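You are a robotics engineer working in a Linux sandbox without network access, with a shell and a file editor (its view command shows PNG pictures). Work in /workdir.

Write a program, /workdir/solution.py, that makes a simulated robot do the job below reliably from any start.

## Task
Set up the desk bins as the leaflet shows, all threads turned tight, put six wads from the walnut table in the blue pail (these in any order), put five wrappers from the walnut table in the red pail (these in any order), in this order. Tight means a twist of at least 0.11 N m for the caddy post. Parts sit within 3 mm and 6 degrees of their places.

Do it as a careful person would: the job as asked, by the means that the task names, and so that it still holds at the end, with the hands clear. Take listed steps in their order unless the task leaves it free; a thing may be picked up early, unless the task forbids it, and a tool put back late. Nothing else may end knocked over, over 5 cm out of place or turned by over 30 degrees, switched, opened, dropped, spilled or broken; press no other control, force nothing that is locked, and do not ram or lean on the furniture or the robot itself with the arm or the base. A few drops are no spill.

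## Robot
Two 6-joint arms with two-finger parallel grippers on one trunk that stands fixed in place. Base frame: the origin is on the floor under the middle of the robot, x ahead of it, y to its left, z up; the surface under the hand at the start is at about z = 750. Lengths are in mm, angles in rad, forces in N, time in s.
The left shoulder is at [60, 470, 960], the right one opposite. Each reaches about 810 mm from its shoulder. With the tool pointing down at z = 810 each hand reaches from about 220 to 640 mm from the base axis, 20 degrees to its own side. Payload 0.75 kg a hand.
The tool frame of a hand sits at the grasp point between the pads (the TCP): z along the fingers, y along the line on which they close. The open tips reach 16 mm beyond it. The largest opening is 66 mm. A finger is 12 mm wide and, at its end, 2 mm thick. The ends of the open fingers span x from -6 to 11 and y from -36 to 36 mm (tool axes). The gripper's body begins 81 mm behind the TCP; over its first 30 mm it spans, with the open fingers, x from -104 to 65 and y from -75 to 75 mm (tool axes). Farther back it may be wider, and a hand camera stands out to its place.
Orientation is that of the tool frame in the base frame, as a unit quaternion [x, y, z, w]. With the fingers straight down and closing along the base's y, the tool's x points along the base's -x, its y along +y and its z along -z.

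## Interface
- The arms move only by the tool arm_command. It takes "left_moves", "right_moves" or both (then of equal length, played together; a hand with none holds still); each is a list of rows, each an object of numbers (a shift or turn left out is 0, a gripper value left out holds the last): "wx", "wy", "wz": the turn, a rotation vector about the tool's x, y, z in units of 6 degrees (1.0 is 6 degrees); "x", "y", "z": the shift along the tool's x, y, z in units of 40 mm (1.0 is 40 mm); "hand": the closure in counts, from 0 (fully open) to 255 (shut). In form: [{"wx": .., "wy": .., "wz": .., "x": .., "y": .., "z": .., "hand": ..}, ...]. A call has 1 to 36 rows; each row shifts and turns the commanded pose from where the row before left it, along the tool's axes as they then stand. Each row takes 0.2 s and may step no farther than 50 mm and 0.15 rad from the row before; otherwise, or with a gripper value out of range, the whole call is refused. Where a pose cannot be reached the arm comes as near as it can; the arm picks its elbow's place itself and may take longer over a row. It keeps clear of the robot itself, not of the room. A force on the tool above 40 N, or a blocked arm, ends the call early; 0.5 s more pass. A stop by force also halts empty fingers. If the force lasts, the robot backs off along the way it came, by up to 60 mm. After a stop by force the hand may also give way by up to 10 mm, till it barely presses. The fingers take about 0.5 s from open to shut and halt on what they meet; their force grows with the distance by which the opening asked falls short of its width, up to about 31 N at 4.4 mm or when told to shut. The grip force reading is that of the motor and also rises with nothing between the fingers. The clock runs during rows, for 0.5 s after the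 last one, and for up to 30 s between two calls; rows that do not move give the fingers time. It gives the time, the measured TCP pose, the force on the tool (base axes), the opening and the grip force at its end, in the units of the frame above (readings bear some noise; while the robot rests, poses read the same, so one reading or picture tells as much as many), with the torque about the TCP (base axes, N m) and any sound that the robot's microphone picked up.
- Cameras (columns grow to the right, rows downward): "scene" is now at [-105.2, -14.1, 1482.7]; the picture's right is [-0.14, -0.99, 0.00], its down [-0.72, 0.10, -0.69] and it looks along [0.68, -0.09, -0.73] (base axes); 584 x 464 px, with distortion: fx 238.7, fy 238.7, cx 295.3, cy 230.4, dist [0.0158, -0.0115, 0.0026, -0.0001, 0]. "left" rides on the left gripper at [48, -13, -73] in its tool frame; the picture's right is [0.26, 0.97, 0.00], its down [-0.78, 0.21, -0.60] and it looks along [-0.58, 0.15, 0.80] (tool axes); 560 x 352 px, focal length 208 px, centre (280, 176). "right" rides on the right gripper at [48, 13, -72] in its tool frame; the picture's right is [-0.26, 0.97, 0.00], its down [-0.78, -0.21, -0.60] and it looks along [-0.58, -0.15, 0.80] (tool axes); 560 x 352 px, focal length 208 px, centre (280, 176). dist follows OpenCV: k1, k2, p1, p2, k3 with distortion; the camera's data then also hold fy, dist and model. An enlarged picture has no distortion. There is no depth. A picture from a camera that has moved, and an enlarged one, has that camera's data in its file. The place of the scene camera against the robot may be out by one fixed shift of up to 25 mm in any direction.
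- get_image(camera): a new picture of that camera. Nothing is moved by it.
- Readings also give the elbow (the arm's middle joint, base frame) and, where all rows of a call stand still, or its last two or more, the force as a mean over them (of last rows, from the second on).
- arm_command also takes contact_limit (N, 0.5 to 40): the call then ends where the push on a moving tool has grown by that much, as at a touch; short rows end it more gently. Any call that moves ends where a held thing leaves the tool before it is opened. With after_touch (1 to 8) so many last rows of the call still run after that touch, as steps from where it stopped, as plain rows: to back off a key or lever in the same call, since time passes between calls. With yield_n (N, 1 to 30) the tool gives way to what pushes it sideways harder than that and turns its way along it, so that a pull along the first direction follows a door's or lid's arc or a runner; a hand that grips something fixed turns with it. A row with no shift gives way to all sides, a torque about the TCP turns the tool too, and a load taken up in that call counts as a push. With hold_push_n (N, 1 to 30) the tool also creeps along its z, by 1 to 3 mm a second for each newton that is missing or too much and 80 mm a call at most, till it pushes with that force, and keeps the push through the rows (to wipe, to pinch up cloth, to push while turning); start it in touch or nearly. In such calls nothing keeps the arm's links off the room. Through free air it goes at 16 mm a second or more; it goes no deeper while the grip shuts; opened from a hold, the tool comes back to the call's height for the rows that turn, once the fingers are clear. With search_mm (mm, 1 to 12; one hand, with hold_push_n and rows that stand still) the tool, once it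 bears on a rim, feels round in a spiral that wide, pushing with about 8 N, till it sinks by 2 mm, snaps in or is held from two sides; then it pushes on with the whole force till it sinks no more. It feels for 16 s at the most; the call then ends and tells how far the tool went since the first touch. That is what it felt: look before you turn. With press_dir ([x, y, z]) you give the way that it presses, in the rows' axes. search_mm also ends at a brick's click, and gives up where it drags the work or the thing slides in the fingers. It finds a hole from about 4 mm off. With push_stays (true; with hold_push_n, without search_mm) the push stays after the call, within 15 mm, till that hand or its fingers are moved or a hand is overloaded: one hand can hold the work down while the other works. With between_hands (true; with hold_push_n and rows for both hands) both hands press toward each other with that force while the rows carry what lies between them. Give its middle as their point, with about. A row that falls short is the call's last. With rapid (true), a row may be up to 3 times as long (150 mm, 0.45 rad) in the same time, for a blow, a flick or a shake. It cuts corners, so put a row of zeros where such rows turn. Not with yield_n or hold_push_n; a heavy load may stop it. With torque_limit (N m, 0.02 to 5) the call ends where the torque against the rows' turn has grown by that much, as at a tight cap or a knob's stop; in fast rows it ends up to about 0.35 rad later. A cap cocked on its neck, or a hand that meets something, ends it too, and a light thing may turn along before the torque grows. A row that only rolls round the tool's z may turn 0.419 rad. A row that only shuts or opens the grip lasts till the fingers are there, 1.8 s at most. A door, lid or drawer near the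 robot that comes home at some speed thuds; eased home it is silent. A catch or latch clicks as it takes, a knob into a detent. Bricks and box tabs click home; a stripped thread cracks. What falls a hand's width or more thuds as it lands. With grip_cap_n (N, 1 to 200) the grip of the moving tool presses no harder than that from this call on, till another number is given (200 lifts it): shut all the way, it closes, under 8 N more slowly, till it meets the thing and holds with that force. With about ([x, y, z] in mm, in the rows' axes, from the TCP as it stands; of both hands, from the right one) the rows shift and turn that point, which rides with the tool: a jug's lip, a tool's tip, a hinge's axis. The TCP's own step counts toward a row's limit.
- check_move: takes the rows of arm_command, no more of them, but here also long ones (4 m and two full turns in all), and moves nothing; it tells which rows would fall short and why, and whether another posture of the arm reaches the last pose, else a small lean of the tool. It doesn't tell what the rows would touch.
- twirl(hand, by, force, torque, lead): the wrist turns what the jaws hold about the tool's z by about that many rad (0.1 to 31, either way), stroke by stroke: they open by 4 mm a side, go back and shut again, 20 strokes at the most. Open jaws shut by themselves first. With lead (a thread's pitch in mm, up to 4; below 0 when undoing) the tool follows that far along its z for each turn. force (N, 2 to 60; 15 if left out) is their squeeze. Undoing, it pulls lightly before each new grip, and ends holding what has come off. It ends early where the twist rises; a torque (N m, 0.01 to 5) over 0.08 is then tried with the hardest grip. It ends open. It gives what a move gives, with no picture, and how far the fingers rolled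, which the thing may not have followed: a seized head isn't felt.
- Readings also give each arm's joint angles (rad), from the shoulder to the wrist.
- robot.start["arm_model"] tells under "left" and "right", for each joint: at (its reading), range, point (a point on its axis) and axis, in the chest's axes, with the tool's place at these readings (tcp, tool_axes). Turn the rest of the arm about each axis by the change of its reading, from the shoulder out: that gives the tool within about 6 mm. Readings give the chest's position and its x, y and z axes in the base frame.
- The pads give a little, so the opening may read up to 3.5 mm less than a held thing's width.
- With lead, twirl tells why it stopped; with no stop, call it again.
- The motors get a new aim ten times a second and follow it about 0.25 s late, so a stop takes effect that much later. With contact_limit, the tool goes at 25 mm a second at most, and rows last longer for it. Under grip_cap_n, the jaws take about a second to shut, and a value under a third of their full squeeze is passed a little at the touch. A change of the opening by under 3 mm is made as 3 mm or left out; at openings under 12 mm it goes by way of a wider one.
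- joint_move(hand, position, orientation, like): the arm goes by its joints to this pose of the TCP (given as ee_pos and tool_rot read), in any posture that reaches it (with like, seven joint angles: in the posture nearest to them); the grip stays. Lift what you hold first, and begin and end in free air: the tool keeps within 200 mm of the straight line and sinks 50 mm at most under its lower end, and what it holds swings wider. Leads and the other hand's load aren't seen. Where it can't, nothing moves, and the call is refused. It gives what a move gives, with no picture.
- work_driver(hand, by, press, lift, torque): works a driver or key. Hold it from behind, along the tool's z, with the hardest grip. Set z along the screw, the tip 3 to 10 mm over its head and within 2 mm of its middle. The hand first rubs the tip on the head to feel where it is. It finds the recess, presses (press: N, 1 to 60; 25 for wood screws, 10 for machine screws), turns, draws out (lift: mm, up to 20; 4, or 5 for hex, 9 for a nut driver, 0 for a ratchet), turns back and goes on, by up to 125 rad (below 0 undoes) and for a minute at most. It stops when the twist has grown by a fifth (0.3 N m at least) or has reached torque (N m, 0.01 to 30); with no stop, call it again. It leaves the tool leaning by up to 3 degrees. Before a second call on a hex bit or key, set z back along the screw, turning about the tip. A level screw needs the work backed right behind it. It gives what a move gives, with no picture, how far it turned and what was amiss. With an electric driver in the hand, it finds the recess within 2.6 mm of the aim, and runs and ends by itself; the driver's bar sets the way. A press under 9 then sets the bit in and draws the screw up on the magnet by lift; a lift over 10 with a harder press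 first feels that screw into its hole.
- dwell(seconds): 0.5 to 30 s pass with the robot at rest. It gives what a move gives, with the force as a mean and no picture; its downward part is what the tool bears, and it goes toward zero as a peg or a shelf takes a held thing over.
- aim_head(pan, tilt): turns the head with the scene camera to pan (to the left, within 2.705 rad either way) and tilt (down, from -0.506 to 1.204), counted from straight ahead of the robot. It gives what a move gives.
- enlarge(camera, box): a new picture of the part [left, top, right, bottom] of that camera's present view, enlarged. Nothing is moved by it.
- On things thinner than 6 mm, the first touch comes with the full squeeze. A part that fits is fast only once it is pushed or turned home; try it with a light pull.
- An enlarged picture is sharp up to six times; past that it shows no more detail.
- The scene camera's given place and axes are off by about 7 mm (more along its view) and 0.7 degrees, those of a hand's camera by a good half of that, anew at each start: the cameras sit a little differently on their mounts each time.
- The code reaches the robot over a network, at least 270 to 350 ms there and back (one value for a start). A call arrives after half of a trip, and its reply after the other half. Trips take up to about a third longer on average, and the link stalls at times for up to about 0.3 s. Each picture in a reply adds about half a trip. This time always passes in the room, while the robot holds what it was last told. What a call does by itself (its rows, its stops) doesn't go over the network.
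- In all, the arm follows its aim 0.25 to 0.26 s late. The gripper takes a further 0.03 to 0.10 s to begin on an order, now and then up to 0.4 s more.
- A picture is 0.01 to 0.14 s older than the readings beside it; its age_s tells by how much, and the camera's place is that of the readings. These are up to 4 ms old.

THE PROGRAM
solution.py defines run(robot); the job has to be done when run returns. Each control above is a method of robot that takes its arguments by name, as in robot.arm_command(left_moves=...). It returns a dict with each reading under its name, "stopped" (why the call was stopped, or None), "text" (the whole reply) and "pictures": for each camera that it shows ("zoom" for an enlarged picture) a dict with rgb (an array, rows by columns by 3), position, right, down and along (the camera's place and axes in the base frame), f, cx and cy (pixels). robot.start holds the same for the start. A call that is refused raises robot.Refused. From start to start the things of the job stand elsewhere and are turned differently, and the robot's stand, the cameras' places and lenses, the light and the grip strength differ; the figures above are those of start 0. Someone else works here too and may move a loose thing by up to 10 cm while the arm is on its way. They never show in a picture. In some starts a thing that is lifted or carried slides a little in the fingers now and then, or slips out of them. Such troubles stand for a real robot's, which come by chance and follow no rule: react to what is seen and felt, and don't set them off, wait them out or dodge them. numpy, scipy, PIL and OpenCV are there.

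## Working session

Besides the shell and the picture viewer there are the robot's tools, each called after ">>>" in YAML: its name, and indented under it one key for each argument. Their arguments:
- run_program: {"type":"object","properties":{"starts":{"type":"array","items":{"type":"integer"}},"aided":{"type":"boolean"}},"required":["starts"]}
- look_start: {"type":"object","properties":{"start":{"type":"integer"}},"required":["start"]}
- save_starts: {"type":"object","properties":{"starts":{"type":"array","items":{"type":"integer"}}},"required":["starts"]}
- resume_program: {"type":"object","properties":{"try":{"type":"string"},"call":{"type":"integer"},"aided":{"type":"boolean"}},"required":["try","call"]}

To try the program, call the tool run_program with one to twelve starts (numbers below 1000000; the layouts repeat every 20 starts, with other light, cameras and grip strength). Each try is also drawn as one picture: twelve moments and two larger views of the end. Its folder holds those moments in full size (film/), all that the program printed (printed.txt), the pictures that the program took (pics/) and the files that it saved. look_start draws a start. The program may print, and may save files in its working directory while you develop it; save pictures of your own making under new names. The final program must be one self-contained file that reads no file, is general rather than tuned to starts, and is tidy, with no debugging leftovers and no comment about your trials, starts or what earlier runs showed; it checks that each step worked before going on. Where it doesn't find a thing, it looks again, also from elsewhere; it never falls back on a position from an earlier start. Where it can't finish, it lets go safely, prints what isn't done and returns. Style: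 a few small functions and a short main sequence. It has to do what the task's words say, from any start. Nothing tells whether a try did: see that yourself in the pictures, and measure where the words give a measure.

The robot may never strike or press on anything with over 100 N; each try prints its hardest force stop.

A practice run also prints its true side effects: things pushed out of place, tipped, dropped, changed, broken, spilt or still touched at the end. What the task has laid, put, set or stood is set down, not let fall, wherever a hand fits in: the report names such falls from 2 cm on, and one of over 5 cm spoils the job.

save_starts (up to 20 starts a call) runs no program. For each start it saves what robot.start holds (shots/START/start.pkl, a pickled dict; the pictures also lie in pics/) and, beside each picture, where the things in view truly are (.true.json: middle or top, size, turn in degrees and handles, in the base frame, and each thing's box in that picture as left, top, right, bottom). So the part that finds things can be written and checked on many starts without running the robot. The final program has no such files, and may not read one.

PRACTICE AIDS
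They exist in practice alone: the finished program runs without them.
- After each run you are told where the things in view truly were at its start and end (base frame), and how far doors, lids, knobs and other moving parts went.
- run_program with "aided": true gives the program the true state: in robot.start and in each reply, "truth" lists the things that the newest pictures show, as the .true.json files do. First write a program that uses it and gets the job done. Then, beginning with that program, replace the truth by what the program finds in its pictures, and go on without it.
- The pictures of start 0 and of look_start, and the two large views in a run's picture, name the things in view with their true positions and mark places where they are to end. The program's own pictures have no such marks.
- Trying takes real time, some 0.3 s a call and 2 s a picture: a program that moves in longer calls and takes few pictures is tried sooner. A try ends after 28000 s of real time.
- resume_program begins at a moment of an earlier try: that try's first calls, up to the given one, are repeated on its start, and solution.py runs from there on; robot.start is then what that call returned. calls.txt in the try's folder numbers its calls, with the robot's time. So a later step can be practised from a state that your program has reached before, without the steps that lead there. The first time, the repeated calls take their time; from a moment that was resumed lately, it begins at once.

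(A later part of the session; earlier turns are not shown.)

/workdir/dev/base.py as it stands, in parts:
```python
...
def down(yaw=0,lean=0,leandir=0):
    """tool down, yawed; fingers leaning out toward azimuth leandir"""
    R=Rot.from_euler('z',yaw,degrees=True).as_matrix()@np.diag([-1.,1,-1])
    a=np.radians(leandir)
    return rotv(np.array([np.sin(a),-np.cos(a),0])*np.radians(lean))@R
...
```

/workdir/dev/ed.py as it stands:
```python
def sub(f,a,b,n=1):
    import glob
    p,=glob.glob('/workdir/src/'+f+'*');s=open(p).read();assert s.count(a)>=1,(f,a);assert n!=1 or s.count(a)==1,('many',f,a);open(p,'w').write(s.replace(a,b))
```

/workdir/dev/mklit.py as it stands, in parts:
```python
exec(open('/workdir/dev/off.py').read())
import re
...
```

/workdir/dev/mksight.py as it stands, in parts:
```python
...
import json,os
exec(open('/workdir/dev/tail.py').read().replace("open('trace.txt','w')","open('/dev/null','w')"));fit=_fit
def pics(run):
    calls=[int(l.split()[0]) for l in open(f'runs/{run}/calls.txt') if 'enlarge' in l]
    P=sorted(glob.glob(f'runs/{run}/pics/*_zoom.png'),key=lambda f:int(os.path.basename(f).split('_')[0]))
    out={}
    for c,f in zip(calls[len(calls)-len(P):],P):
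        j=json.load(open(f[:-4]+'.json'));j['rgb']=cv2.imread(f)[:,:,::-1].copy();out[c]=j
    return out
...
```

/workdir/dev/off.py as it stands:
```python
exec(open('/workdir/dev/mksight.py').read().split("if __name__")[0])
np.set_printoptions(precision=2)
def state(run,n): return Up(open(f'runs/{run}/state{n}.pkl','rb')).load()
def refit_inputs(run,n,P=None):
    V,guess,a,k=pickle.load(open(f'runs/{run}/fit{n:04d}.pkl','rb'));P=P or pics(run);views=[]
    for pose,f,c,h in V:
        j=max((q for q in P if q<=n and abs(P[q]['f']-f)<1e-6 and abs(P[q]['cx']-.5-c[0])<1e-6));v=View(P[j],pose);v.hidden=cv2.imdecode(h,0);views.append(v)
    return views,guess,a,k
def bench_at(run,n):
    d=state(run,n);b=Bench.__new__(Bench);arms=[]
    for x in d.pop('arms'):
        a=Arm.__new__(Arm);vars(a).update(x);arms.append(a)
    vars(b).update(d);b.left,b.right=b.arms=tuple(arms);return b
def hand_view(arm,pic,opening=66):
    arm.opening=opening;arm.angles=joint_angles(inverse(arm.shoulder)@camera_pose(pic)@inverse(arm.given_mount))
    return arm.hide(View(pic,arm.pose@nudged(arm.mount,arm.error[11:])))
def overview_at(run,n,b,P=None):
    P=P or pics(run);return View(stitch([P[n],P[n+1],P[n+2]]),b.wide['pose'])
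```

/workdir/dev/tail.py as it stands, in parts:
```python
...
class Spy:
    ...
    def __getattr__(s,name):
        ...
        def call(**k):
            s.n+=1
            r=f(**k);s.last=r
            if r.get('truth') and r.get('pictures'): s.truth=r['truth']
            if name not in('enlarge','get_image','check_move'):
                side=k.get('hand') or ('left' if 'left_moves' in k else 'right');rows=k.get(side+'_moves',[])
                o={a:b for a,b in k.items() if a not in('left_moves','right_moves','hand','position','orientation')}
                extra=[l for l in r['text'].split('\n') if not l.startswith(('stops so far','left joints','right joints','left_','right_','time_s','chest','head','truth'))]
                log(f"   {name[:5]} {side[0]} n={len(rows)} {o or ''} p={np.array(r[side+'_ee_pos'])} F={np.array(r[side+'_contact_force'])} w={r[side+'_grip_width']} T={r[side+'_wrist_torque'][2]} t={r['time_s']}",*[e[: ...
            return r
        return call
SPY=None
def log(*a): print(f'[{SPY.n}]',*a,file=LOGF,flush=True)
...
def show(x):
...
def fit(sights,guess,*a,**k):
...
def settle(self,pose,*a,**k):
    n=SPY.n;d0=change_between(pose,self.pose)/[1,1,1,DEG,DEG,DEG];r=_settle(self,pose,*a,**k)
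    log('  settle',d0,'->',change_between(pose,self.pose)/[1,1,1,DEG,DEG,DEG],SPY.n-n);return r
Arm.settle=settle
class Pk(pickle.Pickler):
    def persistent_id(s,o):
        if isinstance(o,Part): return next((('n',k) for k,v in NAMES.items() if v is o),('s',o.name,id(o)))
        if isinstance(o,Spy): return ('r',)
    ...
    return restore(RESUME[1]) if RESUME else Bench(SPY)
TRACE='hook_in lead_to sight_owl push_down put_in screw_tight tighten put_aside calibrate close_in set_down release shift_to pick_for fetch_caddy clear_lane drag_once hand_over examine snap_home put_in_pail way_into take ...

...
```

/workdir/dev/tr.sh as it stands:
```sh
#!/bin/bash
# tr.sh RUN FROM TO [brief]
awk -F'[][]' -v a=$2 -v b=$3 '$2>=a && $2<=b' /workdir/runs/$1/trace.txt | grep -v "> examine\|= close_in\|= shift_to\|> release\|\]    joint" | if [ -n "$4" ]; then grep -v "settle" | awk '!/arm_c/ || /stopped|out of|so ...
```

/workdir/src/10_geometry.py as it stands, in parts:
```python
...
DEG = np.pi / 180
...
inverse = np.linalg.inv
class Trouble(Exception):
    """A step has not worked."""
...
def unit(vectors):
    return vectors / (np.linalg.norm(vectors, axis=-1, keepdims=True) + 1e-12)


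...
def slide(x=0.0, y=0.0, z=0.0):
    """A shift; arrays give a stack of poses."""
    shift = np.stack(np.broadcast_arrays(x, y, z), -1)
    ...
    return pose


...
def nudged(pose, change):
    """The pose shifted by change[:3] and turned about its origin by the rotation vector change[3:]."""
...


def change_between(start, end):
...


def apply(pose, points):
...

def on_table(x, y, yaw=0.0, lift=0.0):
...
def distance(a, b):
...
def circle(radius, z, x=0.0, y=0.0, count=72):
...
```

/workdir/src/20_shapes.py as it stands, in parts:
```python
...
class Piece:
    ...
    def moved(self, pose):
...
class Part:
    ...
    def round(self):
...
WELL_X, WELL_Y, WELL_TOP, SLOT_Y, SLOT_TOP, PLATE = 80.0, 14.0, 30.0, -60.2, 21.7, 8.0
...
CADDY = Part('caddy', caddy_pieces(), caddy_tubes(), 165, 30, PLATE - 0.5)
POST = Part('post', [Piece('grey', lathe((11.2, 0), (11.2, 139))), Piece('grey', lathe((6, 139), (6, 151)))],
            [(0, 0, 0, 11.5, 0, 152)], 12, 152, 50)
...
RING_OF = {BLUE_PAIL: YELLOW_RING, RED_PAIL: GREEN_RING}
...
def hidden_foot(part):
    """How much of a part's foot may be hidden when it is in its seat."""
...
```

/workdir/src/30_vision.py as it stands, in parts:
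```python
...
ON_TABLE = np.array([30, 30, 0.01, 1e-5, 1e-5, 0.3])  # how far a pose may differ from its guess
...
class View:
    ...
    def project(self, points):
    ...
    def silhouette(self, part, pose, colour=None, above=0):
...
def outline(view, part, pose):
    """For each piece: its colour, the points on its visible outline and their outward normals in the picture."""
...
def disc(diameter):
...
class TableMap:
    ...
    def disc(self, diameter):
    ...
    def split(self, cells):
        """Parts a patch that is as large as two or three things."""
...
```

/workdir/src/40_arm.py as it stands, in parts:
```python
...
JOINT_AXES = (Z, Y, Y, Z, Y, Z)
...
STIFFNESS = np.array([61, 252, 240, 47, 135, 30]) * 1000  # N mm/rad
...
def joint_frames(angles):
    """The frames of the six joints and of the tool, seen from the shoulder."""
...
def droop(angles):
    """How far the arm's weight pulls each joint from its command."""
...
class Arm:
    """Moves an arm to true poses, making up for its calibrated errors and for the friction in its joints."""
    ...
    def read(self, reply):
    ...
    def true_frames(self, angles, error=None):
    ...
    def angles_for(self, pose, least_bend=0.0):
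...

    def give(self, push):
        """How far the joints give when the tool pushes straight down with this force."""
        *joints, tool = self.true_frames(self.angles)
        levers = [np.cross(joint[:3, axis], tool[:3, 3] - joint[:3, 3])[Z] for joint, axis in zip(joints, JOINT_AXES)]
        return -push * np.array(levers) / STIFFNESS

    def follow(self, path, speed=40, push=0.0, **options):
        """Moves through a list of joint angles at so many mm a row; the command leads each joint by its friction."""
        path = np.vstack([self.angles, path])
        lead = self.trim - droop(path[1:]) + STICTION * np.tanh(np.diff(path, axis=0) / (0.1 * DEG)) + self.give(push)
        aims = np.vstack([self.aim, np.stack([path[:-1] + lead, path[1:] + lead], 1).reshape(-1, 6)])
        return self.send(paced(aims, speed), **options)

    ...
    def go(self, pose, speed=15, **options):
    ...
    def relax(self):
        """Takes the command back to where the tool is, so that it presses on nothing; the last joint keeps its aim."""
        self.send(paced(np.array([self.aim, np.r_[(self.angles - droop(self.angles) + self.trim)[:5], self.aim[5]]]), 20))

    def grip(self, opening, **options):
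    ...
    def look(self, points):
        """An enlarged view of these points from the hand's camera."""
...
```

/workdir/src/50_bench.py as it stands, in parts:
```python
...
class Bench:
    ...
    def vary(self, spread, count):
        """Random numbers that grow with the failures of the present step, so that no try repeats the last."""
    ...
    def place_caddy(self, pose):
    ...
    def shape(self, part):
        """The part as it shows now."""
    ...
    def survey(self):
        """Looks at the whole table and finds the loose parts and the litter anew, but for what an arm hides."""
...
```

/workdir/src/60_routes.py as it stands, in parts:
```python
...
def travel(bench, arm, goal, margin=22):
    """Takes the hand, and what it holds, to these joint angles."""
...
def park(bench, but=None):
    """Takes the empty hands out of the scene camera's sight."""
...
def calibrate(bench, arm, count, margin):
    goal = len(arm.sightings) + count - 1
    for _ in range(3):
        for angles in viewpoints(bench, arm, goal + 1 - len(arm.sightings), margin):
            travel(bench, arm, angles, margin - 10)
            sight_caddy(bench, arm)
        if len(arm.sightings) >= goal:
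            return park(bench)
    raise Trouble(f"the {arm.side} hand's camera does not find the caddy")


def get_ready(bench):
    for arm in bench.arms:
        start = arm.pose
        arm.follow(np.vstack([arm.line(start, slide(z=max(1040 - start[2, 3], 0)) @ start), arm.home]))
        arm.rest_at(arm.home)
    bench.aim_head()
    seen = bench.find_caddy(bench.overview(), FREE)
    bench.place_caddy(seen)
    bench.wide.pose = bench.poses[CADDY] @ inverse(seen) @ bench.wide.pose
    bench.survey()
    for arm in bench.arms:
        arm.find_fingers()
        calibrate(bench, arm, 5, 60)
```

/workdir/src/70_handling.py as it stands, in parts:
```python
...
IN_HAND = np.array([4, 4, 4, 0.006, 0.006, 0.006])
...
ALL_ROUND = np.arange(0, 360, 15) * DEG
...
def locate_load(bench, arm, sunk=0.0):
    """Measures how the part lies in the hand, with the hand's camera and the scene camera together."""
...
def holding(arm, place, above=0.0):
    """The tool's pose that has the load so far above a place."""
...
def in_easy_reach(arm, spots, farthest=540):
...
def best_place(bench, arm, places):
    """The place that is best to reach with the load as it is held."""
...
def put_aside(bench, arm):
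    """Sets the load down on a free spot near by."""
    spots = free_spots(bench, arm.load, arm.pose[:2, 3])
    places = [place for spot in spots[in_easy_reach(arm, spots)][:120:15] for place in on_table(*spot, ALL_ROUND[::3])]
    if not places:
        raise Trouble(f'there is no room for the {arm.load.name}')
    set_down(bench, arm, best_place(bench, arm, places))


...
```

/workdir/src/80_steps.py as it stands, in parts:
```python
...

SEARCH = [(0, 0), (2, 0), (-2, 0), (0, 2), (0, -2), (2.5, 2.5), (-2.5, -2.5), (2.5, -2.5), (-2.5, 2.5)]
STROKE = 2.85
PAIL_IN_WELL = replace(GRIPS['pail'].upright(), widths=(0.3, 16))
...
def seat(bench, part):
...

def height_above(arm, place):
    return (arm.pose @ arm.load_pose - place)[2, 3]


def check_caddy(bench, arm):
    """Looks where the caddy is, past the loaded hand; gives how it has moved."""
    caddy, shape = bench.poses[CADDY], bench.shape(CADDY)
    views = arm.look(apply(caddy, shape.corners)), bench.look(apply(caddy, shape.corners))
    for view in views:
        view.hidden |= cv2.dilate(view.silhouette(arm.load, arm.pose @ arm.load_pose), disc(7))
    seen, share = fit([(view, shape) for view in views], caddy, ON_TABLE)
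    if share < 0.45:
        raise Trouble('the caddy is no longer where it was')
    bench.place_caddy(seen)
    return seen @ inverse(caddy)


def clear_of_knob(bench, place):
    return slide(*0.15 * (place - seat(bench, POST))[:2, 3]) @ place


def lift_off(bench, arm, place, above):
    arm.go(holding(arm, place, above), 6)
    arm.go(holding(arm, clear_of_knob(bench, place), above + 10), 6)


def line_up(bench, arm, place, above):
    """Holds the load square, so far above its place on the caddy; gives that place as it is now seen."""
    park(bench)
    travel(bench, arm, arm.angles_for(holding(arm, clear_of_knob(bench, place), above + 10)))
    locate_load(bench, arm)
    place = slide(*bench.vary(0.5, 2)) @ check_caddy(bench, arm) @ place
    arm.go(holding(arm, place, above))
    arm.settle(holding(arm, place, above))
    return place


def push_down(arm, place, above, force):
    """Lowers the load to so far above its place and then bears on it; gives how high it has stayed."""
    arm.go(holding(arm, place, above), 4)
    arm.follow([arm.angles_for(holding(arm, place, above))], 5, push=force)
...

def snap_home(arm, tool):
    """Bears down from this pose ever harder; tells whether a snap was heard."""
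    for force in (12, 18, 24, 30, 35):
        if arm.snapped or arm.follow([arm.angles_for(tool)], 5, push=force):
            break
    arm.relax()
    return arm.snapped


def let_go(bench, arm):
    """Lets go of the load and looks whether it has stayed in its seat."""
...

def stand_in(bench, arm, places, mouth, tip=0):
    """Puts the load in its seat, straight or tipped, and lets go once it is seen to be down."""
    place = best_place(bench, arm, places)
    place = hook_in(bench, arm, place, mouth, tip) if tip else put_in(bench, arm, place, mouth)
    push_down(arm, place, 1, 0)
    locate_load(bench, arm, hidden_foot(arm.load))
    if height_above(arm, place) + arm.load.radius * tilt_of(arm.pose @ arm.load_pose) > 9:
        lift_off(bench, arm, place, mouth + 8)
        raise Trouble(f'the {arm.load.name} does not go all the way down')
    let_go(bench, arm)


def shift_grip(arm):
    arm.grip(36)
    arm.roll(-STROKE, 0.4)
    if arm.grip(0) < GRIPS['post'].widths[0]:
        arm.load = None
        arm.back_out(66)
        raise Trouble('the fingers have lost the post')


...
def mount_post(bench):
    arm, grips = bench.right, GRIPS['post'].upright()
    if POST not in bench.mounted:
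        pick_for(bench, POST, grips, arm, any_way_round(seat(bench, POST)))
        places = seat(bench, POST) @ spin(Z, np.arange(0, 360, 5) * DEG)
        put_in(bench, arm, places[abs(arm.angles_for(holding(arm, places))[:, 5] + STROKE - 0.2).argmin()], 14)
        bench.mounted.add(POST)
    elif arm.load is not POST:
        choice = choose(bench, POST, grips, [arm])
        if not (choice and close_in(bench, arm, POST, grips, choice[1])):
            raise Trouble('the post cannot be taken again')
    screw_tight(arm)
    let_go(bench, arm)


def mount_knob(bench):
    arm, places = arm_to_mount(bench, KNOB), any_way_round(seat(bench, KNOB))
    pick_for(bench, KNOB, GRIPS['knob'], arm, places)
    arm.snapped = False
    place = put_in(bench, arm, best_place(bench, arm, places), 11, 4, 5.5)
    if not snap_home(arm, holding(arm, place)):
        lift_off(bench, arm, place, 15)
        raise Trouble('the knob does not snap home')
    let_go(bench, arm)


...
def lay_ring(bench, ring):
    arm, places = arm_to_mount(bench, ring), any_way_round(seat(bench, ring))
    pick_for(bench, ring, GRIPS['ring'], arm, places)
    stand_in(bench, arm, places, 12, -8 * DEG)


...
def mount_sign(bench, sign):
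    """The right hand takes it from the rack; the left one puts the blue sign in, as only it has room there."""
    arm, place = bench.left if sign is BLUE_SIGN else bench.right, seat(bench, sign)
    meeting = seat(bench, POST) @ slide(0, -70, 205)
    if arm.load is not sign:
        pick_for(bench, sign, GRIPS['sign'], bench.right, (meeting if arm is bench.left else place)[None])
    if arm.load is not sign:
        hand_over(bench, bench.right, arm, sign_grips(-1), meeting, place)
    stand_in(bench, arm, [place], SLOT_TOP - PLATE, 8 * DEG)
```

View /tmp/m.png

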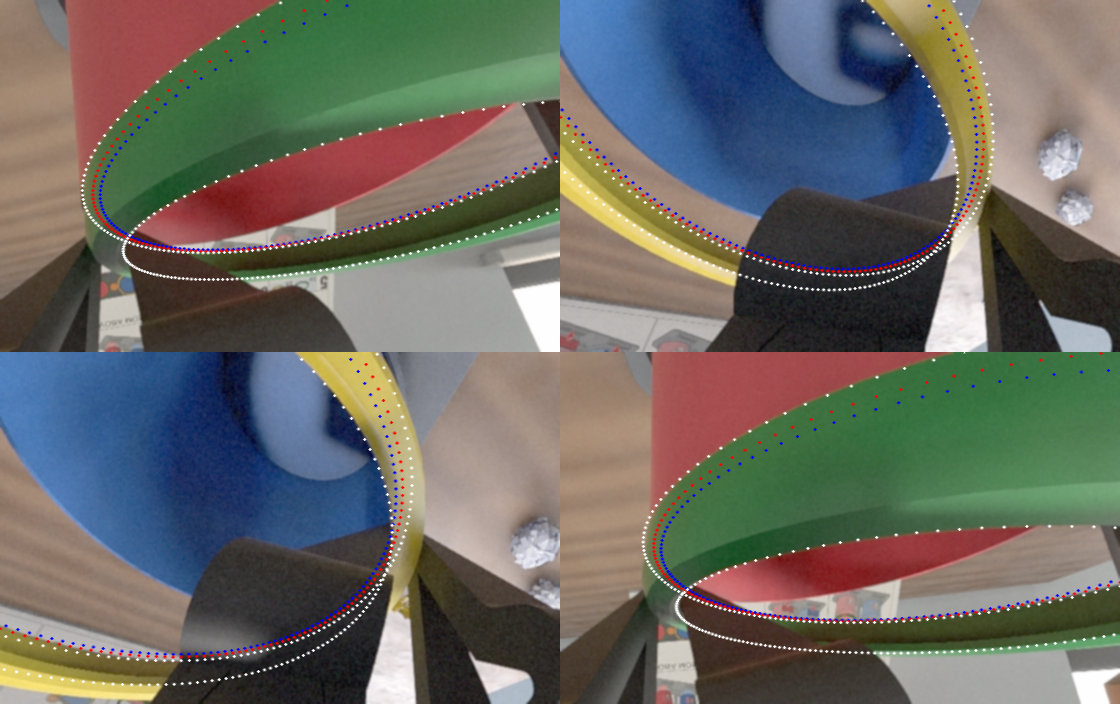

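```bash
cd /workdir && awk '/STEP screw/{f=1} /## trouble/{if(f)exit} f' runs/056_start43/trace.txt | grep -v "> examine\|= close_in\|> push_down" | sed 's/ \+/ /g; s/arm_c //; s/ t=[0-9.]*//' | cut -c1-150; dev/tr.sh 056_start41 80 118 | grep -v "n=11" | sed 's/arm_c //; s/ T=[-0-9.]* t=[0-9.]*//' | cut -c1-135
```

```text
[216] STEP screw the post tight
[216] > pick_for post . right a(12, 4, 4)
[216] > close_in right post . <[ 0. 0. 92.] y105.0 t0.0>
[217] r n=11 p=[ 516.9 -315.7 911.7] F=[-2.3 -0.2 1.2] w=65.7 T=-0.02
[218] fit post <[ 511.7 -317.8 758. ] y-0.0 t0.0> d [ 0.5 -1.8 0. 0. 0. -0. ] share 0.99
[218] = examine right post -> True 0.0s
[219] r n=1 p=[ 517.1 -315.5 909.5] F=[0.4 0. 1.4] w=47.9 T=0.01
[220] r n=3 p=[ 519.1 -315.5 875.2] F=[0.5 0.2 1.5] w=47.9 T=0.0
[220] settle [-0.7 1.1 -0.3 -0.2 0.3 0.1] -> [-0.7 1.1 -0.3 -0.2 0.3 0.1] 0
[221] r n=4 {'contact_limit': 10} p=[ 519.3 -316.4 847. ] F=[0.7 0. 1.1] w=47.9 T=0.01
[222] r n=1 {'grip_cap_n': 200} p=[ 518.4 -316.6 845. ] F=[-0.3 0.9 5.1] w=20.5 T=-0.04
[223] r n=5 p=[ 517.3 -316.8 856.1] F=[-0.7 -0.2 -3.4] w=20.5 T=-0.01
[224] r n=6 p=[ 516.8 -316.9 907.3] F=[ 0.6 0.7 -3.1] w=20.5 T=-0.01
[224] > put_in right <[354.3 -0.5 766. ] y-79.7 t0.0> 14
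[225] r n=36 p=[358.9 -2. 905.7] F=[-1.5 -2.6 0.1] w=20.5 T=-0.01
[226] r n=1 p=[359.5 -1.4 884.6] F=[0.5 0.7 1.2] w=20.5 T=-0.01
[228] fit post <[354.9 -1.8 799. ] y-79.8 t0.4> d [ 0.8 0.2 3.4 -0.3 -0.1 -0. ] share 0.73
[228] fit post <[354.9 -1.8 799. ] y-79.8 t0.4> d [ 3.7 1.3 7.6 -0.4 -0.1 -0. ] share 0.72
[228] fit post <[341.8 -12.4 776.3] y-79.7 t4.4> d [ 7.8 -1.1 -17.2 3.1 -6.9 -0. ] share 0.46
[228] fit post <[363. -1. 797.4] y-79.2 t20.7> d [-5.4 -6. 4. 0.1 -9.1 0. ] share 0.24
[228] fit post <[340.1 -3.2 811.8] y-78.8 t18.8> d [23.8 16.6 11.7 4. -5. 0. ] share 0.36
[228] fit post <[388.6 12.2 804.3] y-76.4 t42.5> d [ 2.4 -1.2 4.3 4.8 -16.9 0. ] share 0.19
[230] fit caddy <[339.8 -0.5 750. ] y-89.8 t0.0> d [-0.5 0.1 0. -0. 0. -0.1] share 0.71
[231] r n=2 p=[356.2 -3.6 866.3] F=[ 2. 1.3 10.3] w=20.5 T=0.03
[232] r n=11 p=[355.8 -1.7 868.2] F=[2.5 3.4 1. ] w=20.5 T=0.01
[232] settle [ 0.3 -1.8 -1.1 -0.4 0.2 -0.1] -> [-0. 0.1 0.8 0.1 -0.1 -0. ] 1
[233] r n=2 p=[355.6 -2.3 866.2] F=[-2.8 -5.8 3.2] w=20.5 T=0.0
[234] r n=4 p=[360.3 -0.7 866.2] F=[ 1.4 0.5 15.9] w=20.5 T=-0.05
[235] r n=5 p=[360. -0.5 866.2] F=[-1.7 -3.7 17.1] w=20.5 T=-0.01
[235] = push_down right <[353.8 -0.5 766. ] y-79.8 t0.0> 6 3 -> 18.90 0.0s
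[236] r n=5 p=[355.6 -1.7 866.8] F=[-4.1 -6.4 -0.4] w=20.5 T=0.02
[237] r n=1 p=[357.6 0.4 866.5] F=[-5.5 -6.3 2.1] w=20.5 T=0.02
[238] r n=5 p=[361.9 1.4 866.1] F=[-0.8 -1.7 14.9] w=20.5 T=0.0
[239] r n=5 p=[361.7 1.6 866.1] F=[-0.6 -2.2 15.4] w=20.5 T=0.0
[239] = push_down right <[355.8 -0.5 766. ] y-79.8 t0.0> 6 3 -> 18.81 0.0s
[240] r n=6 p=[358.6 -1.9 867.8] F=[-3.6 -7.5 -0.8] w=20.5 T=0.01
[241] r n=3 p=[356.8 -2.5 866.8] F=[6.2 6.9 3.7] w=20.5 T=-0.01
[242] r n=7 p=[360.9 -0.9 866. ] F=[ 1.2 -0.4 15.7] w=20.9 T=-0.01
[243] r n=5 p=[360.9 -1.2 866. ] F=[ 3.5 4. 18.7] w=20.9 T=0.03
[243] = push_down right <[351.8 -0.5 766. ] y-79.8 t0.0> 6 3 -> 18.71 0.0s
[244] r n=6 p=[352.3 -1.7 866.4] F=[-3. -5. -0.8] w=20.5 T=0.02
[245] r n=2 p=[356.3 -1.9 864.1] F=[-4.5 -6.5 -0.5] w=20.5 T=0.02
[246] r n=5 p=[354.9 -1.2 852.1] F=[-2.3 -3.8 3.2] w=20.5 T=0.01
[247] r n=3 p=[355.5 0.3 853.3] F=[-0.8 0.2 -1. ] w=20.5 T=0.0
[247] = push_down right <[353.8 1.5 766. ] y-79.8 t0.0> 6 3 -> 5.94 0.0s
[247] = put_in right <[354.3 -0.5 766. ] y-79.7 t0.0> 14 -> <[353.8 1.5 766. ] y-79.8 t0.0> 0.5s
[247] > screw_tight right
[248] r n=20 {'torque_limit': 0.06} p=[350.3 5.4 853.9] F=[ 2.2 5.3 -0.1] w=20.5 T=0.0
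[249] r n=1 p=[350.2 5.6 853.9] F=[1. 3. 0.2] w=35.7 T=0.03
[250] r n=16 p=[355.4 1.9 853.5] F=[ 0.2 -0.1 -1.1] w=35.7 T=0.03
[251] r n=1 p=[355.4 2. 853. ] F=[ 3. 5. -0.9] w=0.0 T=0.0
[252] r n=1 p=[355.6 1. 853. ] F=[ 0.3 0.9 -0.4] w=66.1 T=0.02
[253] r n=4 p=[354.2 -0.7 893.6] F=[ 0.7 0.6 -3.3] w=66.1 T=0.02
[253] ! screw_tight the fingers have lost the post
[80] l n=1 p=[338.4 342.8 775.5] F=[ 0.1 0. -0.9] w=29.2
[81] l n=1 p=[338.5 342.8 775.5] F=[ 0.6 0.2 -0.7] w=66.0
[82] l n=4 p=[338. 334.1 820. ] F=[ 0.2 0.5 -2.9] w=66.0
[82] > shift_to wrapper a(40, 2) .
[82] > close_in right wrapper . <[ 0. 0. 20.4] y170.0 t30.0>
[83] l n=12 p=[ 279.7 519.8 1075.6] F=[-0.8 0.3 -3.1] w=66.0
[85] r n=18 p=[427.9 43.1 827.8] F=[-3.9 -5.2 0.8] w=66.0
[86] = examine right wrapper -> True 0.0s
[87] r n=3 p=[435.3 53.4 791.5] F=[-4.5 -5.7 1.3] w=66.0
[87] settle [-1.6 -0.9 1.5 -0.1 -0. 0.1] -> [-1.6 -0.9 1.5 -0.1 -0. 0.1] 0
[88] r n=5 {'contact_limit': 10} p=[438.8 67.1 766.5] F=[-5.3 -6.4 1.8] w=66.0
[89] r n=1 p=[438.9 67.2 766.2] F=[-3.8 -5.5 0.7] w=66.0
[90] r n=1 p=[438.7 67. 765.4] F=[-4.8 -5.2 1.2] w=66.0
[91] r n=1 p=[438.7 67. 765.1] F=[-3.9 -4.9 2.6] w=66.0
[92] r n=1 {'grip_cap_n': 12} p=[439.2 67.2 764.3] F=[-4. -4.3 2.6] w=38.4
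[93] r n=1 p=[440.6 68.2 768.1] F=[-2.3 -2.4 2. ] w=35.6
[94] r n=1 {'grip_cap_n': 20} p=[440.6 68.3 768.3] F=[-2. -1.5 3.3] w=35.0
[95] r n=5 p=[442.3 67.4 781.8] F=[0.4 1.6 1.7] w=5.3 stopped in row 5 (right hand): the held thing left the tool
[96] r n=1 p=[441.8 67.3 782.1] F=[-2.2 -2.3 0.4] w=22.1
[97] r n=4 p=[435.7 43.4 810.8] F=[ 6.6 6.8 -3. ] w=22.1
[97] ! shift_to the wrapper has slipped out of the fingers
[97] ! clear_lane the wrapper has slipped out of the fingers
[97] ## trouble fetch_caddy : the wrapper has slipped out of the fingers
[97] checkpoint trouble 97
[97] > recover
[98] r n=19 p=[ 282.7 -519.6 1077.9] F=[ 2. -0.1 1.2] w=22.1
[103] fit caddy <[626.2 -96.6 750. ] y-86.7 t0.0> d [ 0. 0. 0. -0. 0. 0.] share 0.84
[103] > clear_lane
[103] > shift_to wrapper a(42, 2) .
[103] > close_in right wrapper . <[-5. 0. 18.1] y0.0 t30.0>
[104] r n=1 p=[ 280.3 -519.8 1077.3] F=[ 2.6 -0.6 0.3] w=66.0
[105] r n=18 p=[405.1 42.5 824.7] F=[-3.5 -4.2 0.8] w=66.0
[106] = examine right wrapper -> True 0.0s
[107] r n=4 p=[419. 59.1 788.4] F=[-3.4 -5.3 1.7] w=66.0
[107] settle [ 1.2 0.2 1.2 -0.1 -0. -0.1] -> [ 1.2 0.2 1.2 -0.1 -0. -0.1] 0
[108] r n=4 {'contact_limit': 10} p=[420.6 71. 763.8] F=[-3.4 -5.9 2.4] w=66.0
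[109] r n=1 p=[420.8 71.3 763.7] F=[-2.1 -1.5 1.6] w=66.0
[110] r n=1 p=[420.9 71.3 763.6] F=[-3.2 -3.3 1.3] w=66.0
[111] r n=1 p=[421.2 71.4 763.8] F=[ 1.1 -0.2 0.6] w=66.0
[112] r n=1 {'grip_cap_n': 12} p=[421.7 71.5 763.5] F=[ 0.4 -0.8 1.8] w=36.1
[113] r n=1 p=[421.6 71.6 763.6] F=[2.6 4.2 1.4] w=36.1
[114] r n=1 {'grip_cap_n': 20} p=[421.6 71.8 763.9] F=[3.1 2.1 1.3] w=35.6
[115] r n=4 p=[421. 70.7 778.4] F=[0.4 0.7 0.2] w=0.0 stopped in row 4 (right hand): the held thing left the tool
[116] r n=1 p=[421.3 70.3 777.9] F=[-1.1 -1.4 -0.1] w=16.1
[117] r n=4 p=[412.7 47.3 809.9] F=[ 5. 6.3 -2.4] w=16.1
[117] ! shift_to the wrapper has slipped out of the fingers
[117] ! clear_lane the wrapper has slipped out of the fingers
[117] ## trouble fetch_caddy : the wrapper has slipped out of the fingers
[117] checkpoint trouble 117
[117] > recover
[118] r n=19 p=[ 283.2 -520.2 1080. ] F=[ 3. -0.2 0.8] w=16.1
```

```bash
cd /workdir && cat > /tmp/a.py <<'E'
exec(open('/workdir/dev/off.py').read())
ims=[]
for run in ('056_start43','056_start42','055_start38'):
    n=min(int(l[1:l.index(']')]) for l in open(f'runs/{run}/trace.txt').read().split('> put_in right')[1].split('\n') if 'fit post' in l)
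    views,guess,a,k=refit_inputs(run,n)
    pose,share=fit([(v,replace(POST,sunk=0)) for v in views],guess,IN_HAND,(4,3,2,1.2));print(share)
    row=[]
    for v in views:
        im=(255*(np.clip(v.rgb[:,:,::-1],0,255)/255.)**.55).astype(np.uint8).copy();im[v.hidden>0]=im[v.hidden>0]*.8
        for c,P,N in outline(v,replace(POST,sunk=0),pose):
            for u in v.project(apply(pose,P))[::2]:
                if np.all(abs(u)<3000): cv2.circle(im,tuple(int(round(q*16)) for q in u),14,(0,0,255),-1,cv2.LINE_AA,4)
        row.append(cv2.resize(im,(int(im.shape[1]*330/im.shape[0]),330)))
    ims.append(np.hstack(row))
cv2.imwrite('/tmp/m.png',np.vstack(ims))
E
python3 /tmp/a.py
```

```text
0.22033898305084745
0.2826086956521739
0.24812030075187969
```

View /tmp/m.png

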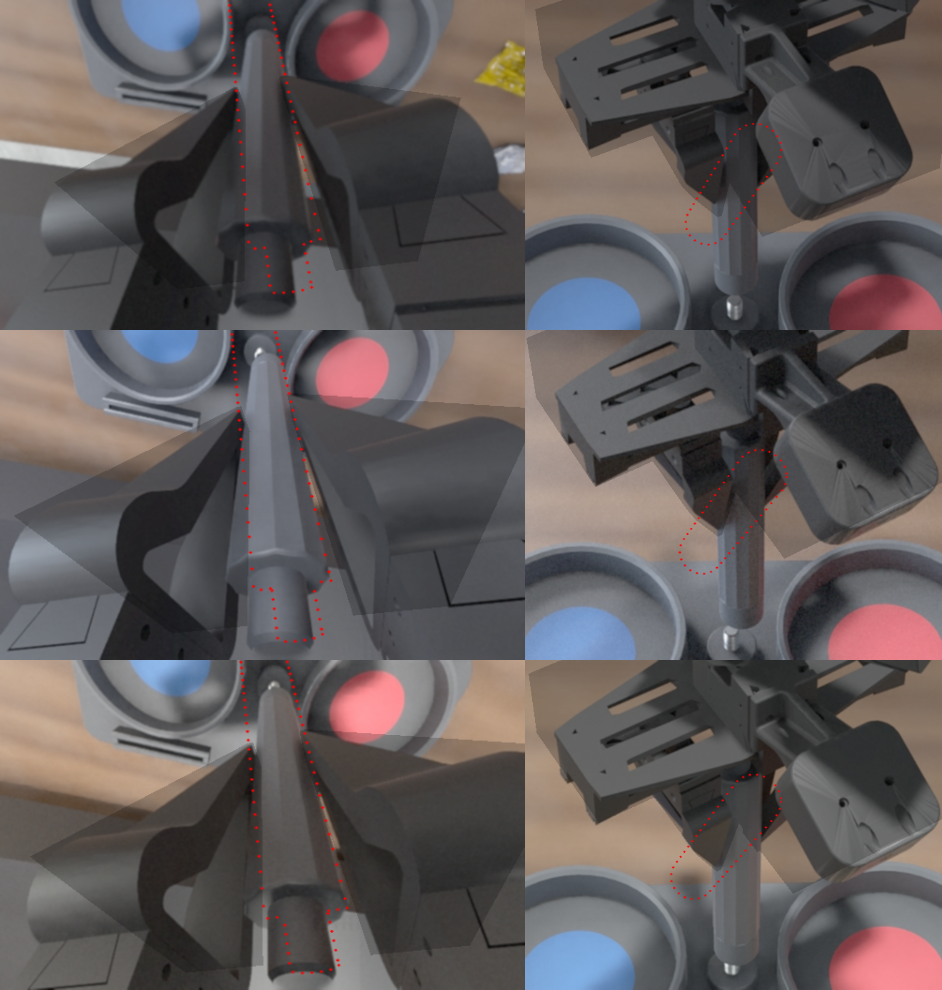

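```bash
cd /workdir && cat > /tmp/a.py <<'E'
exec(open('/workdir/dev/off.py').read())
run='056_start43';P=pics(run);b=bench_at(run,253);arm=b.right
for n in (218,227,229):
    v=hand_view(arm,P[n],20.5);print(n,(arm.shoulder@joint_frames(arm.angles)[-1])[:3,3],show(arm.pose),P[n].get('age_s'))
print(arm.error/np.r_[[DEG]*6,1,1,1,DEG,DEG,1,1,1,DEG,DEG,DEG]);print(arm.load_pose, arm.mount[:3,3]-arm.given_mount[:3,3])
views,guess,a,k=refit_inputs(run,228,P)
hand_view(arm,P[227],20.5)
ims=[]
for vs in (views,views[:1],views[1:]):
  for dz in (0,):
    g=arm.pose@arm.load_pose@slide(z=dz)
    pose,share=fit([(v,replace(POST,sunk=0)) for v in vs],g,IN_HAND,(4,3,2,1.2));print(show(g),show(pose),share)
  row=[]
  for v in views:
        im=(255*(np.clip(v.rgb[:,:,::-1],0,255)/255.)**.55).astype(np.uint8).copy();im[v.hidden>0]=im[v.hidden>0]*.8
        for c,Q,N in outline(v,replace(POST,sunk=0),pose):
            for u in v.project(apply(pose,Q))[::2]:
                if np.all(abs(u)<3000): cv2.circle(im,tuple(int(round(q*16)) for q in u),14,(0,0,255),-1,cv2.LINE_AA,4)
        row.append(cv2.resize(im,(int(im.shape[1]*400/im.shape[0]),400)))
  ims.append(np.hstack(row))
cv2.imwrite('/tmp/m.png',np.vstack(ims[:2]))
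E
python3 /tmp/a.py
```

```text
218 [ 516.69 -318.69  906.91] <[ 508.69 -319.83  909.36] y105.0 t0.5> 0.026
227 [356.62  -2.62 880.39] <[351.08  -2.52 882.97] y25.4 t0.2> 0.044
229 [356.49  -2.78 880.01] <[350.95  -2.68 882.6 ] y25.4 t0.2> 0.04
[-0.1  -0.56  0.29 -0.85 -0.07  2.89 -7.93  2.93  4.63 -0.37  0.55  1.46  0.36 -2.49 -0.12  0.13 -0.04]
[[-0.26  0.96  0.    3.74]
 [ 0.96  0.26 -0.01  1.26]
 [-0.01 -0.   -1.   83.96]
 [ 0.    0.    0.    1.  ]] [ 6.09 -0.59 -8.1 ]
<[354.91  -1.76 799.01] y-79.8 t0.4> <[354.94  -1.79 799.01] y-79.8 t0.4> 0.7318840579710145
<[354.91  -1.76 799.01] y-79.8 t0.4> <[353.94  -2.4  798.83] y-79.8 t0.6> 0.7674418604651163
<[354.91  -1.76 799.01] y-79.8 t0.4> <[355.72  -1.65 798.  ] y-79.8 t0.3> 0.82
```

View /tmp/m.png

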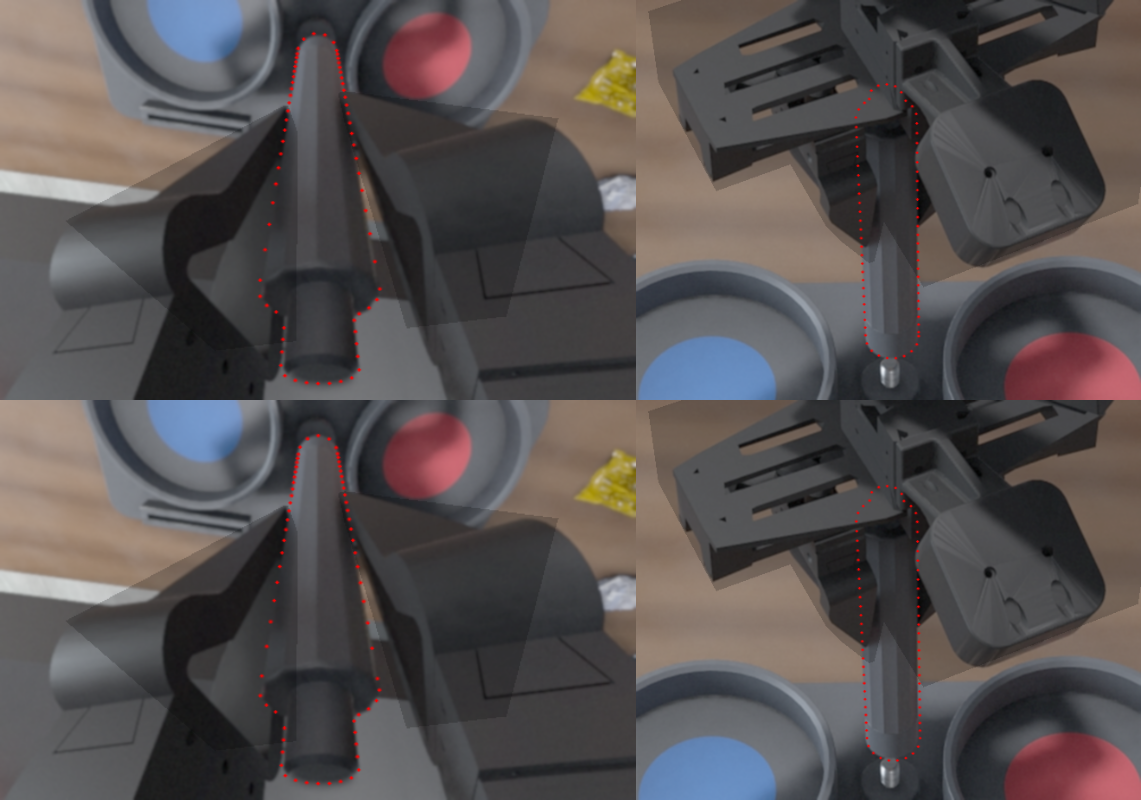

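```bash
cd /workdir && cat > /tmp/e.py <<'E'
exec(open('dev/ed.py').read())
s=open('src/80_steps.py').read()
a,b=s.index('def height_above'),s.index('def snap_home')
s=s[:a]+'''def height_above(arm, place):
    """How far the highest point of the load's foot is above its place."""
    off = change_between(place, arm.pose @ arm.load_pose)
    return off[Z] + arm.load.radius * np.hypot(*off[3:5])


def see_past_load(bench, arm, part):
    """A part's pose as both cameras show it past the loaded hand."""
    guess, shape = bench.poses[part], bench.shape(part)
    views = arm.look(apply(guess, shape.corners)), bench.look(apply(guess, shape.corners))
    for view in views:
        view.hidden |= cv2.dilate(view.silhouette(arm.load, arm.pose @ arm.load_pose), disc(7))
    pose, share = fit([(view, shape) for view in views], guess, ON_TABLE)
    if share < 0.45:
        raise Trouble(f'the {part.name} is no longer where it was')
    return pose


def check_caddy(bench, arm):
    """Looks where the caddy is; gives how it has moved."""
    before = bench.poses[CADDY]
    bench.place_caddy(see_past_load(bench, arm, CADDY))
    return bench.poses[CADDY] @ inverse(before)


def clear_of_knob(bench, place):
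    return slide(*0.15 * (place - seat(bench, POST))[:2, 3]) @ place


def lift_off(bench, arm, place, above):
    arm.go(holding(arm, place, above), 6)
    arm.go(holding(arm, clear_of_knob(bench, place), above + 10), 6)


def measure_up(bench, arm, place, above):
    """Brings the load over its place on the caddy and measures both; gives that place as it is now seen."""
    park(bench)
    travel(bench, arm, arm.angles_for(holding(arm, clear_of_knob(bench, place), above)))
    locate_load(bench, arm)
    place = check_caddy(bench, arm) @ place
    for pail, ring in RING_OF.items():
        if arm.load is ring:  # a pail has play in its well
            place = slide(*(see_past_load(bench, arm, pail) - place)[:2, 3]) @ place
    return place


def push_down(arm, place, above, force):
    """Lowers the load to so far above its place and then bears on it."""
    arm.go(holding(arm, place, above), 4)
    arm.follow([arm.angles_for(holding(arm, place, above))], 5, push=force)


def is_down(bench, arm, place, height):
    """Looks whether the load is over its place and less than so far above it."""
    locate_load(bench, arm, hidden_foot(arm.load))
    return height_above(arm, place) < height and distance(arm.pose @ arm.load_pose, place) < 6


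def put_in(bench, arm, place, mouth):
    """Brings the load past the mouth of its seat, which is so far above its place; it tries round about if it bears on the rim.

    Gives the place where it has gone in.
    """
    for shift in SEARCH:
        place = measure_up(bench, arm, place, mouth + 16)
        aim = slide(*shift + bench.vary(0.5, 2)) @ place
        arm.go(holding(arm, aim, mouth + 6))
        arm.settle(holding(arm, aim, mouth + 6))
        push_down(arm, aim, mouth - 5.5, 2)
        if is_down(bench, arm, aim, mouth - 1.5):
            return aim
        lift_off(bench, arm, aim, mouth + 6)
    raise Trouble(f'the {arm.load.name} does not go into its place')


def hook_in(bench, arm, place, mouth):
    """Puts the load's near end in first; then pushes it against the seat's wall and levels it."""
    to_hand = unit(inverse(arm.load_pose)[:3, 3] * [1, 1, 0])
    tipped = nudged(slide(z=arm.load.radius * TIP), np.r_[0, 0, 0, TIP * np.cross([0, 0, 1], to_hand)])
    entry, drawn = slide(*-3.9 * to_hand) @ tipped, slide(*2.5 * to_hand)
    place = put_in(bench, arm, place @ entry, mouth) @ inverse(entry)
    arm.go(holding(arm, place @ drawn @ tipped, mouth - 6), 3)
    arm.go(holding(arm, place @ drawn, mouth - 6), 3)
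    return place


'''.replace("Puts the load's near end in first; then pushes it against the seat's wall and levels it.","Puts the load in with its near end first, as a tipped edge finds a slot; then draws it to the slot's end and levels it.")+s[b:]
a,b=s.index('def stand_in'),s.index('def shift_grip')
s=s[:a]+'''def stand_in(bench, arm, places, mouth, enter=put_in):
    """Puts the load in its seat and lets go once it is seen to be down."""
    place = enter(bench, arm, best_place(bench, arm, places), mouth)
    push_down(arm, place, 1, 0)
    if not is_down(bench, arm, place, 9):
        lift_off(bench, arm, place, mouth + 8)
        raise Trouble(f'the {arm.load.name} does not go all the way down')
    let_go(bench, arm)


'''+s[b:]
open('src/80_steps.py','w').write(s)
sub('80',"SEARCH = [(0, 0), (2, 0), (-2, 0), (0, 2), (0, -2), (2.5, 2.5), (-2.5, -2.5), (2.5, -2.5), (-2.5, 2.5)]\nSTROKE = 2.85",
"SEARCH = np.array([(0, 0), (0, 0), (1.5, 0), (-1.5, 0), (0, 1.5), (0, -1.5)])\nSTROKE, TIP = 2.85, 8 * DEG")
sub('80',"        put_in(bench, arm, places[abs(arm.angles_for(holding(arm, places))[:, 5] + STROKE - 0.2).argmin()], 14)\n",
"        place = put_in(bench, arm, places[abs(arm.angles_for(holding(arm, places))[:, 5] + STROKE - 0.2).argmin()], 19)\n        push_down(arm, place, 6, 3)\n")
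sub('80',"best_place(bench, arm, places), 11, 4, 5.5)","best_place(bench, arm, places), 12)")
sub('80',"stand_in(bench, arm, places, 12, -8 * DEG)","stand_in(bench, arm, places, 12)")
sub('80',"SLOT_TOP - PLATE, 8 * DEG)","SLOT_TOP - PLATE, hook_in)")
sub('70','''    for _ in range(3):
        if arm.force[Z] < 4.5:
            arm.go(slide(z=-1.5) @ arm.pose, 4)
''','''    start = arm.pose
    for depth in np.arange(1.5, 10, 1.5):
        if arm.force[Z] < 5:
            arm.go(slide(z=-depth) @ start, 4)
''')
sub('40','''    def give(self, push):
        """How far the joints give when the tool pushes straight down with this force."""
        *joints, tool = self.true_frames(self.angles)
        levers = [np.cross(joint[:3, axis], tool[:3, 3] - joint[:3, 3])[Z] for joint, axis in zip(joints, JOINT_AXES)]
        return -push * np.array(levers) / STIFFNESS
''','''    def give(self, force):
        """How far the joints give under this force on the tool."""
        *joints, tool = self.true_frames(self.angles)
        levers = [np.cross(joint[:3, axis], tool[:3, 3] - joint[:3, 3]) for joint, axis in zip(joints, JOINT_AXES)]
        return np.array(levers) @ force / STIFFNESS

    def weigh(self):
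        """Takes the trim of the two joints that bear the arm from the force reading."""
        self.trim[1:3] = (self.aim + self.give(self.force) + droop(self.angles) - self.angles)[1:3]
''')
sub('40',"+ self.give(push)","- self.give([0, 0, push])")
sub('40','''keeps its aim."""
''','''keeps its aim."""
        self.weigh()
''')
sub('70','''    places = [place for spot in spots[in_easy_reach(arm, spots)][:120:15] for place in on_table(*spot, ALL_ROUND[::3])]
''','''    spots = spots[in_easy_reach(arm, spots, 620)]
    places = [place for spot in spots[::1 + len(spots) // 8] for place in on_table(*spot, ALL_ROUND[::3])]
''')
sub('70','''    """Sets the load down on a free spot near by."""
''','''    """Sets the load down on a free spot."""
    travel(bench, arm, arm.home)
    bench.survey()
''')
t=open('dev/tail.py').read()
t=t.replace("class Pk(","""_weigh=Arm.weigh
def weigh(self):
    t=self.trim.copy();_weigh(self);log('  weigh',np.round(t[1:3]/DEG,2).tolist(),'->',np.round(self.trim[1:3]/DEG,2).tolist())
Arm.weigh=weigh
_isdown=is_down
def is_down(b,arm,place,h):
    r=_isdown(b,arm,place,h);log('  is_down',arm.load.name,r,f'{height_above(arm,place):.1f}<{h:.1f}',change_between(place,arm.pose@arm.load_pose)/[1,1,1,DEG,DEG,DEG],'w',arm.opening);return r
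class Pk(""",1).replace("return r\nArm.settle","t=self.trim.copy();_weigh(self);log('  trim',np.round(t[1:3]/DEG,2).tolist(),'obs',np.round(self.trim[1:3]/DEG,2).tolist());self.trim=t;return r\nArm.settle").replace(";return r\nArm.settle","").replace("SPY.n-n);t=self","SPY.n-n);t=self").replace("push_down put_in","put_in")
open('dev/tail.py','w').write(t)
E
cp dev/tail.py /tmp/tail.bak; python3 /tmp/e.py; grep -n -A6 "^_settle" dev/tail.py
```

```text
61:_settle=Arm.settle
62-def settle(self,pose,*a,**k):
63-    n=SPY.n;d0=change_between(pose,self.pose)/[1,1,1,DEG,DEG,DEG];r=_settle(self,pose,*a,**k)
64-    log('  settle',d0,'->',change_between(pose,self.pose)/[1,1,1,DEG,DEG,DEG],SPY.n-n);t=self.trim.copy();_weigh(self);log('  trim',np.round(t[1:3]/DEG,2).tolist(),'obs',np.round(self.trim[1:3]/DEG,2).tolist());self.trim=t=settle
65-_weigh=Arm.weigh
66-def weigh(self):
67-    t=self.trim.copy();_weigh(self);log('  weigh',np.round(t[1:3]/DEG,2).tolist(),'->',np.round(self.trim[1:3]/DEG,2).tolist())
```

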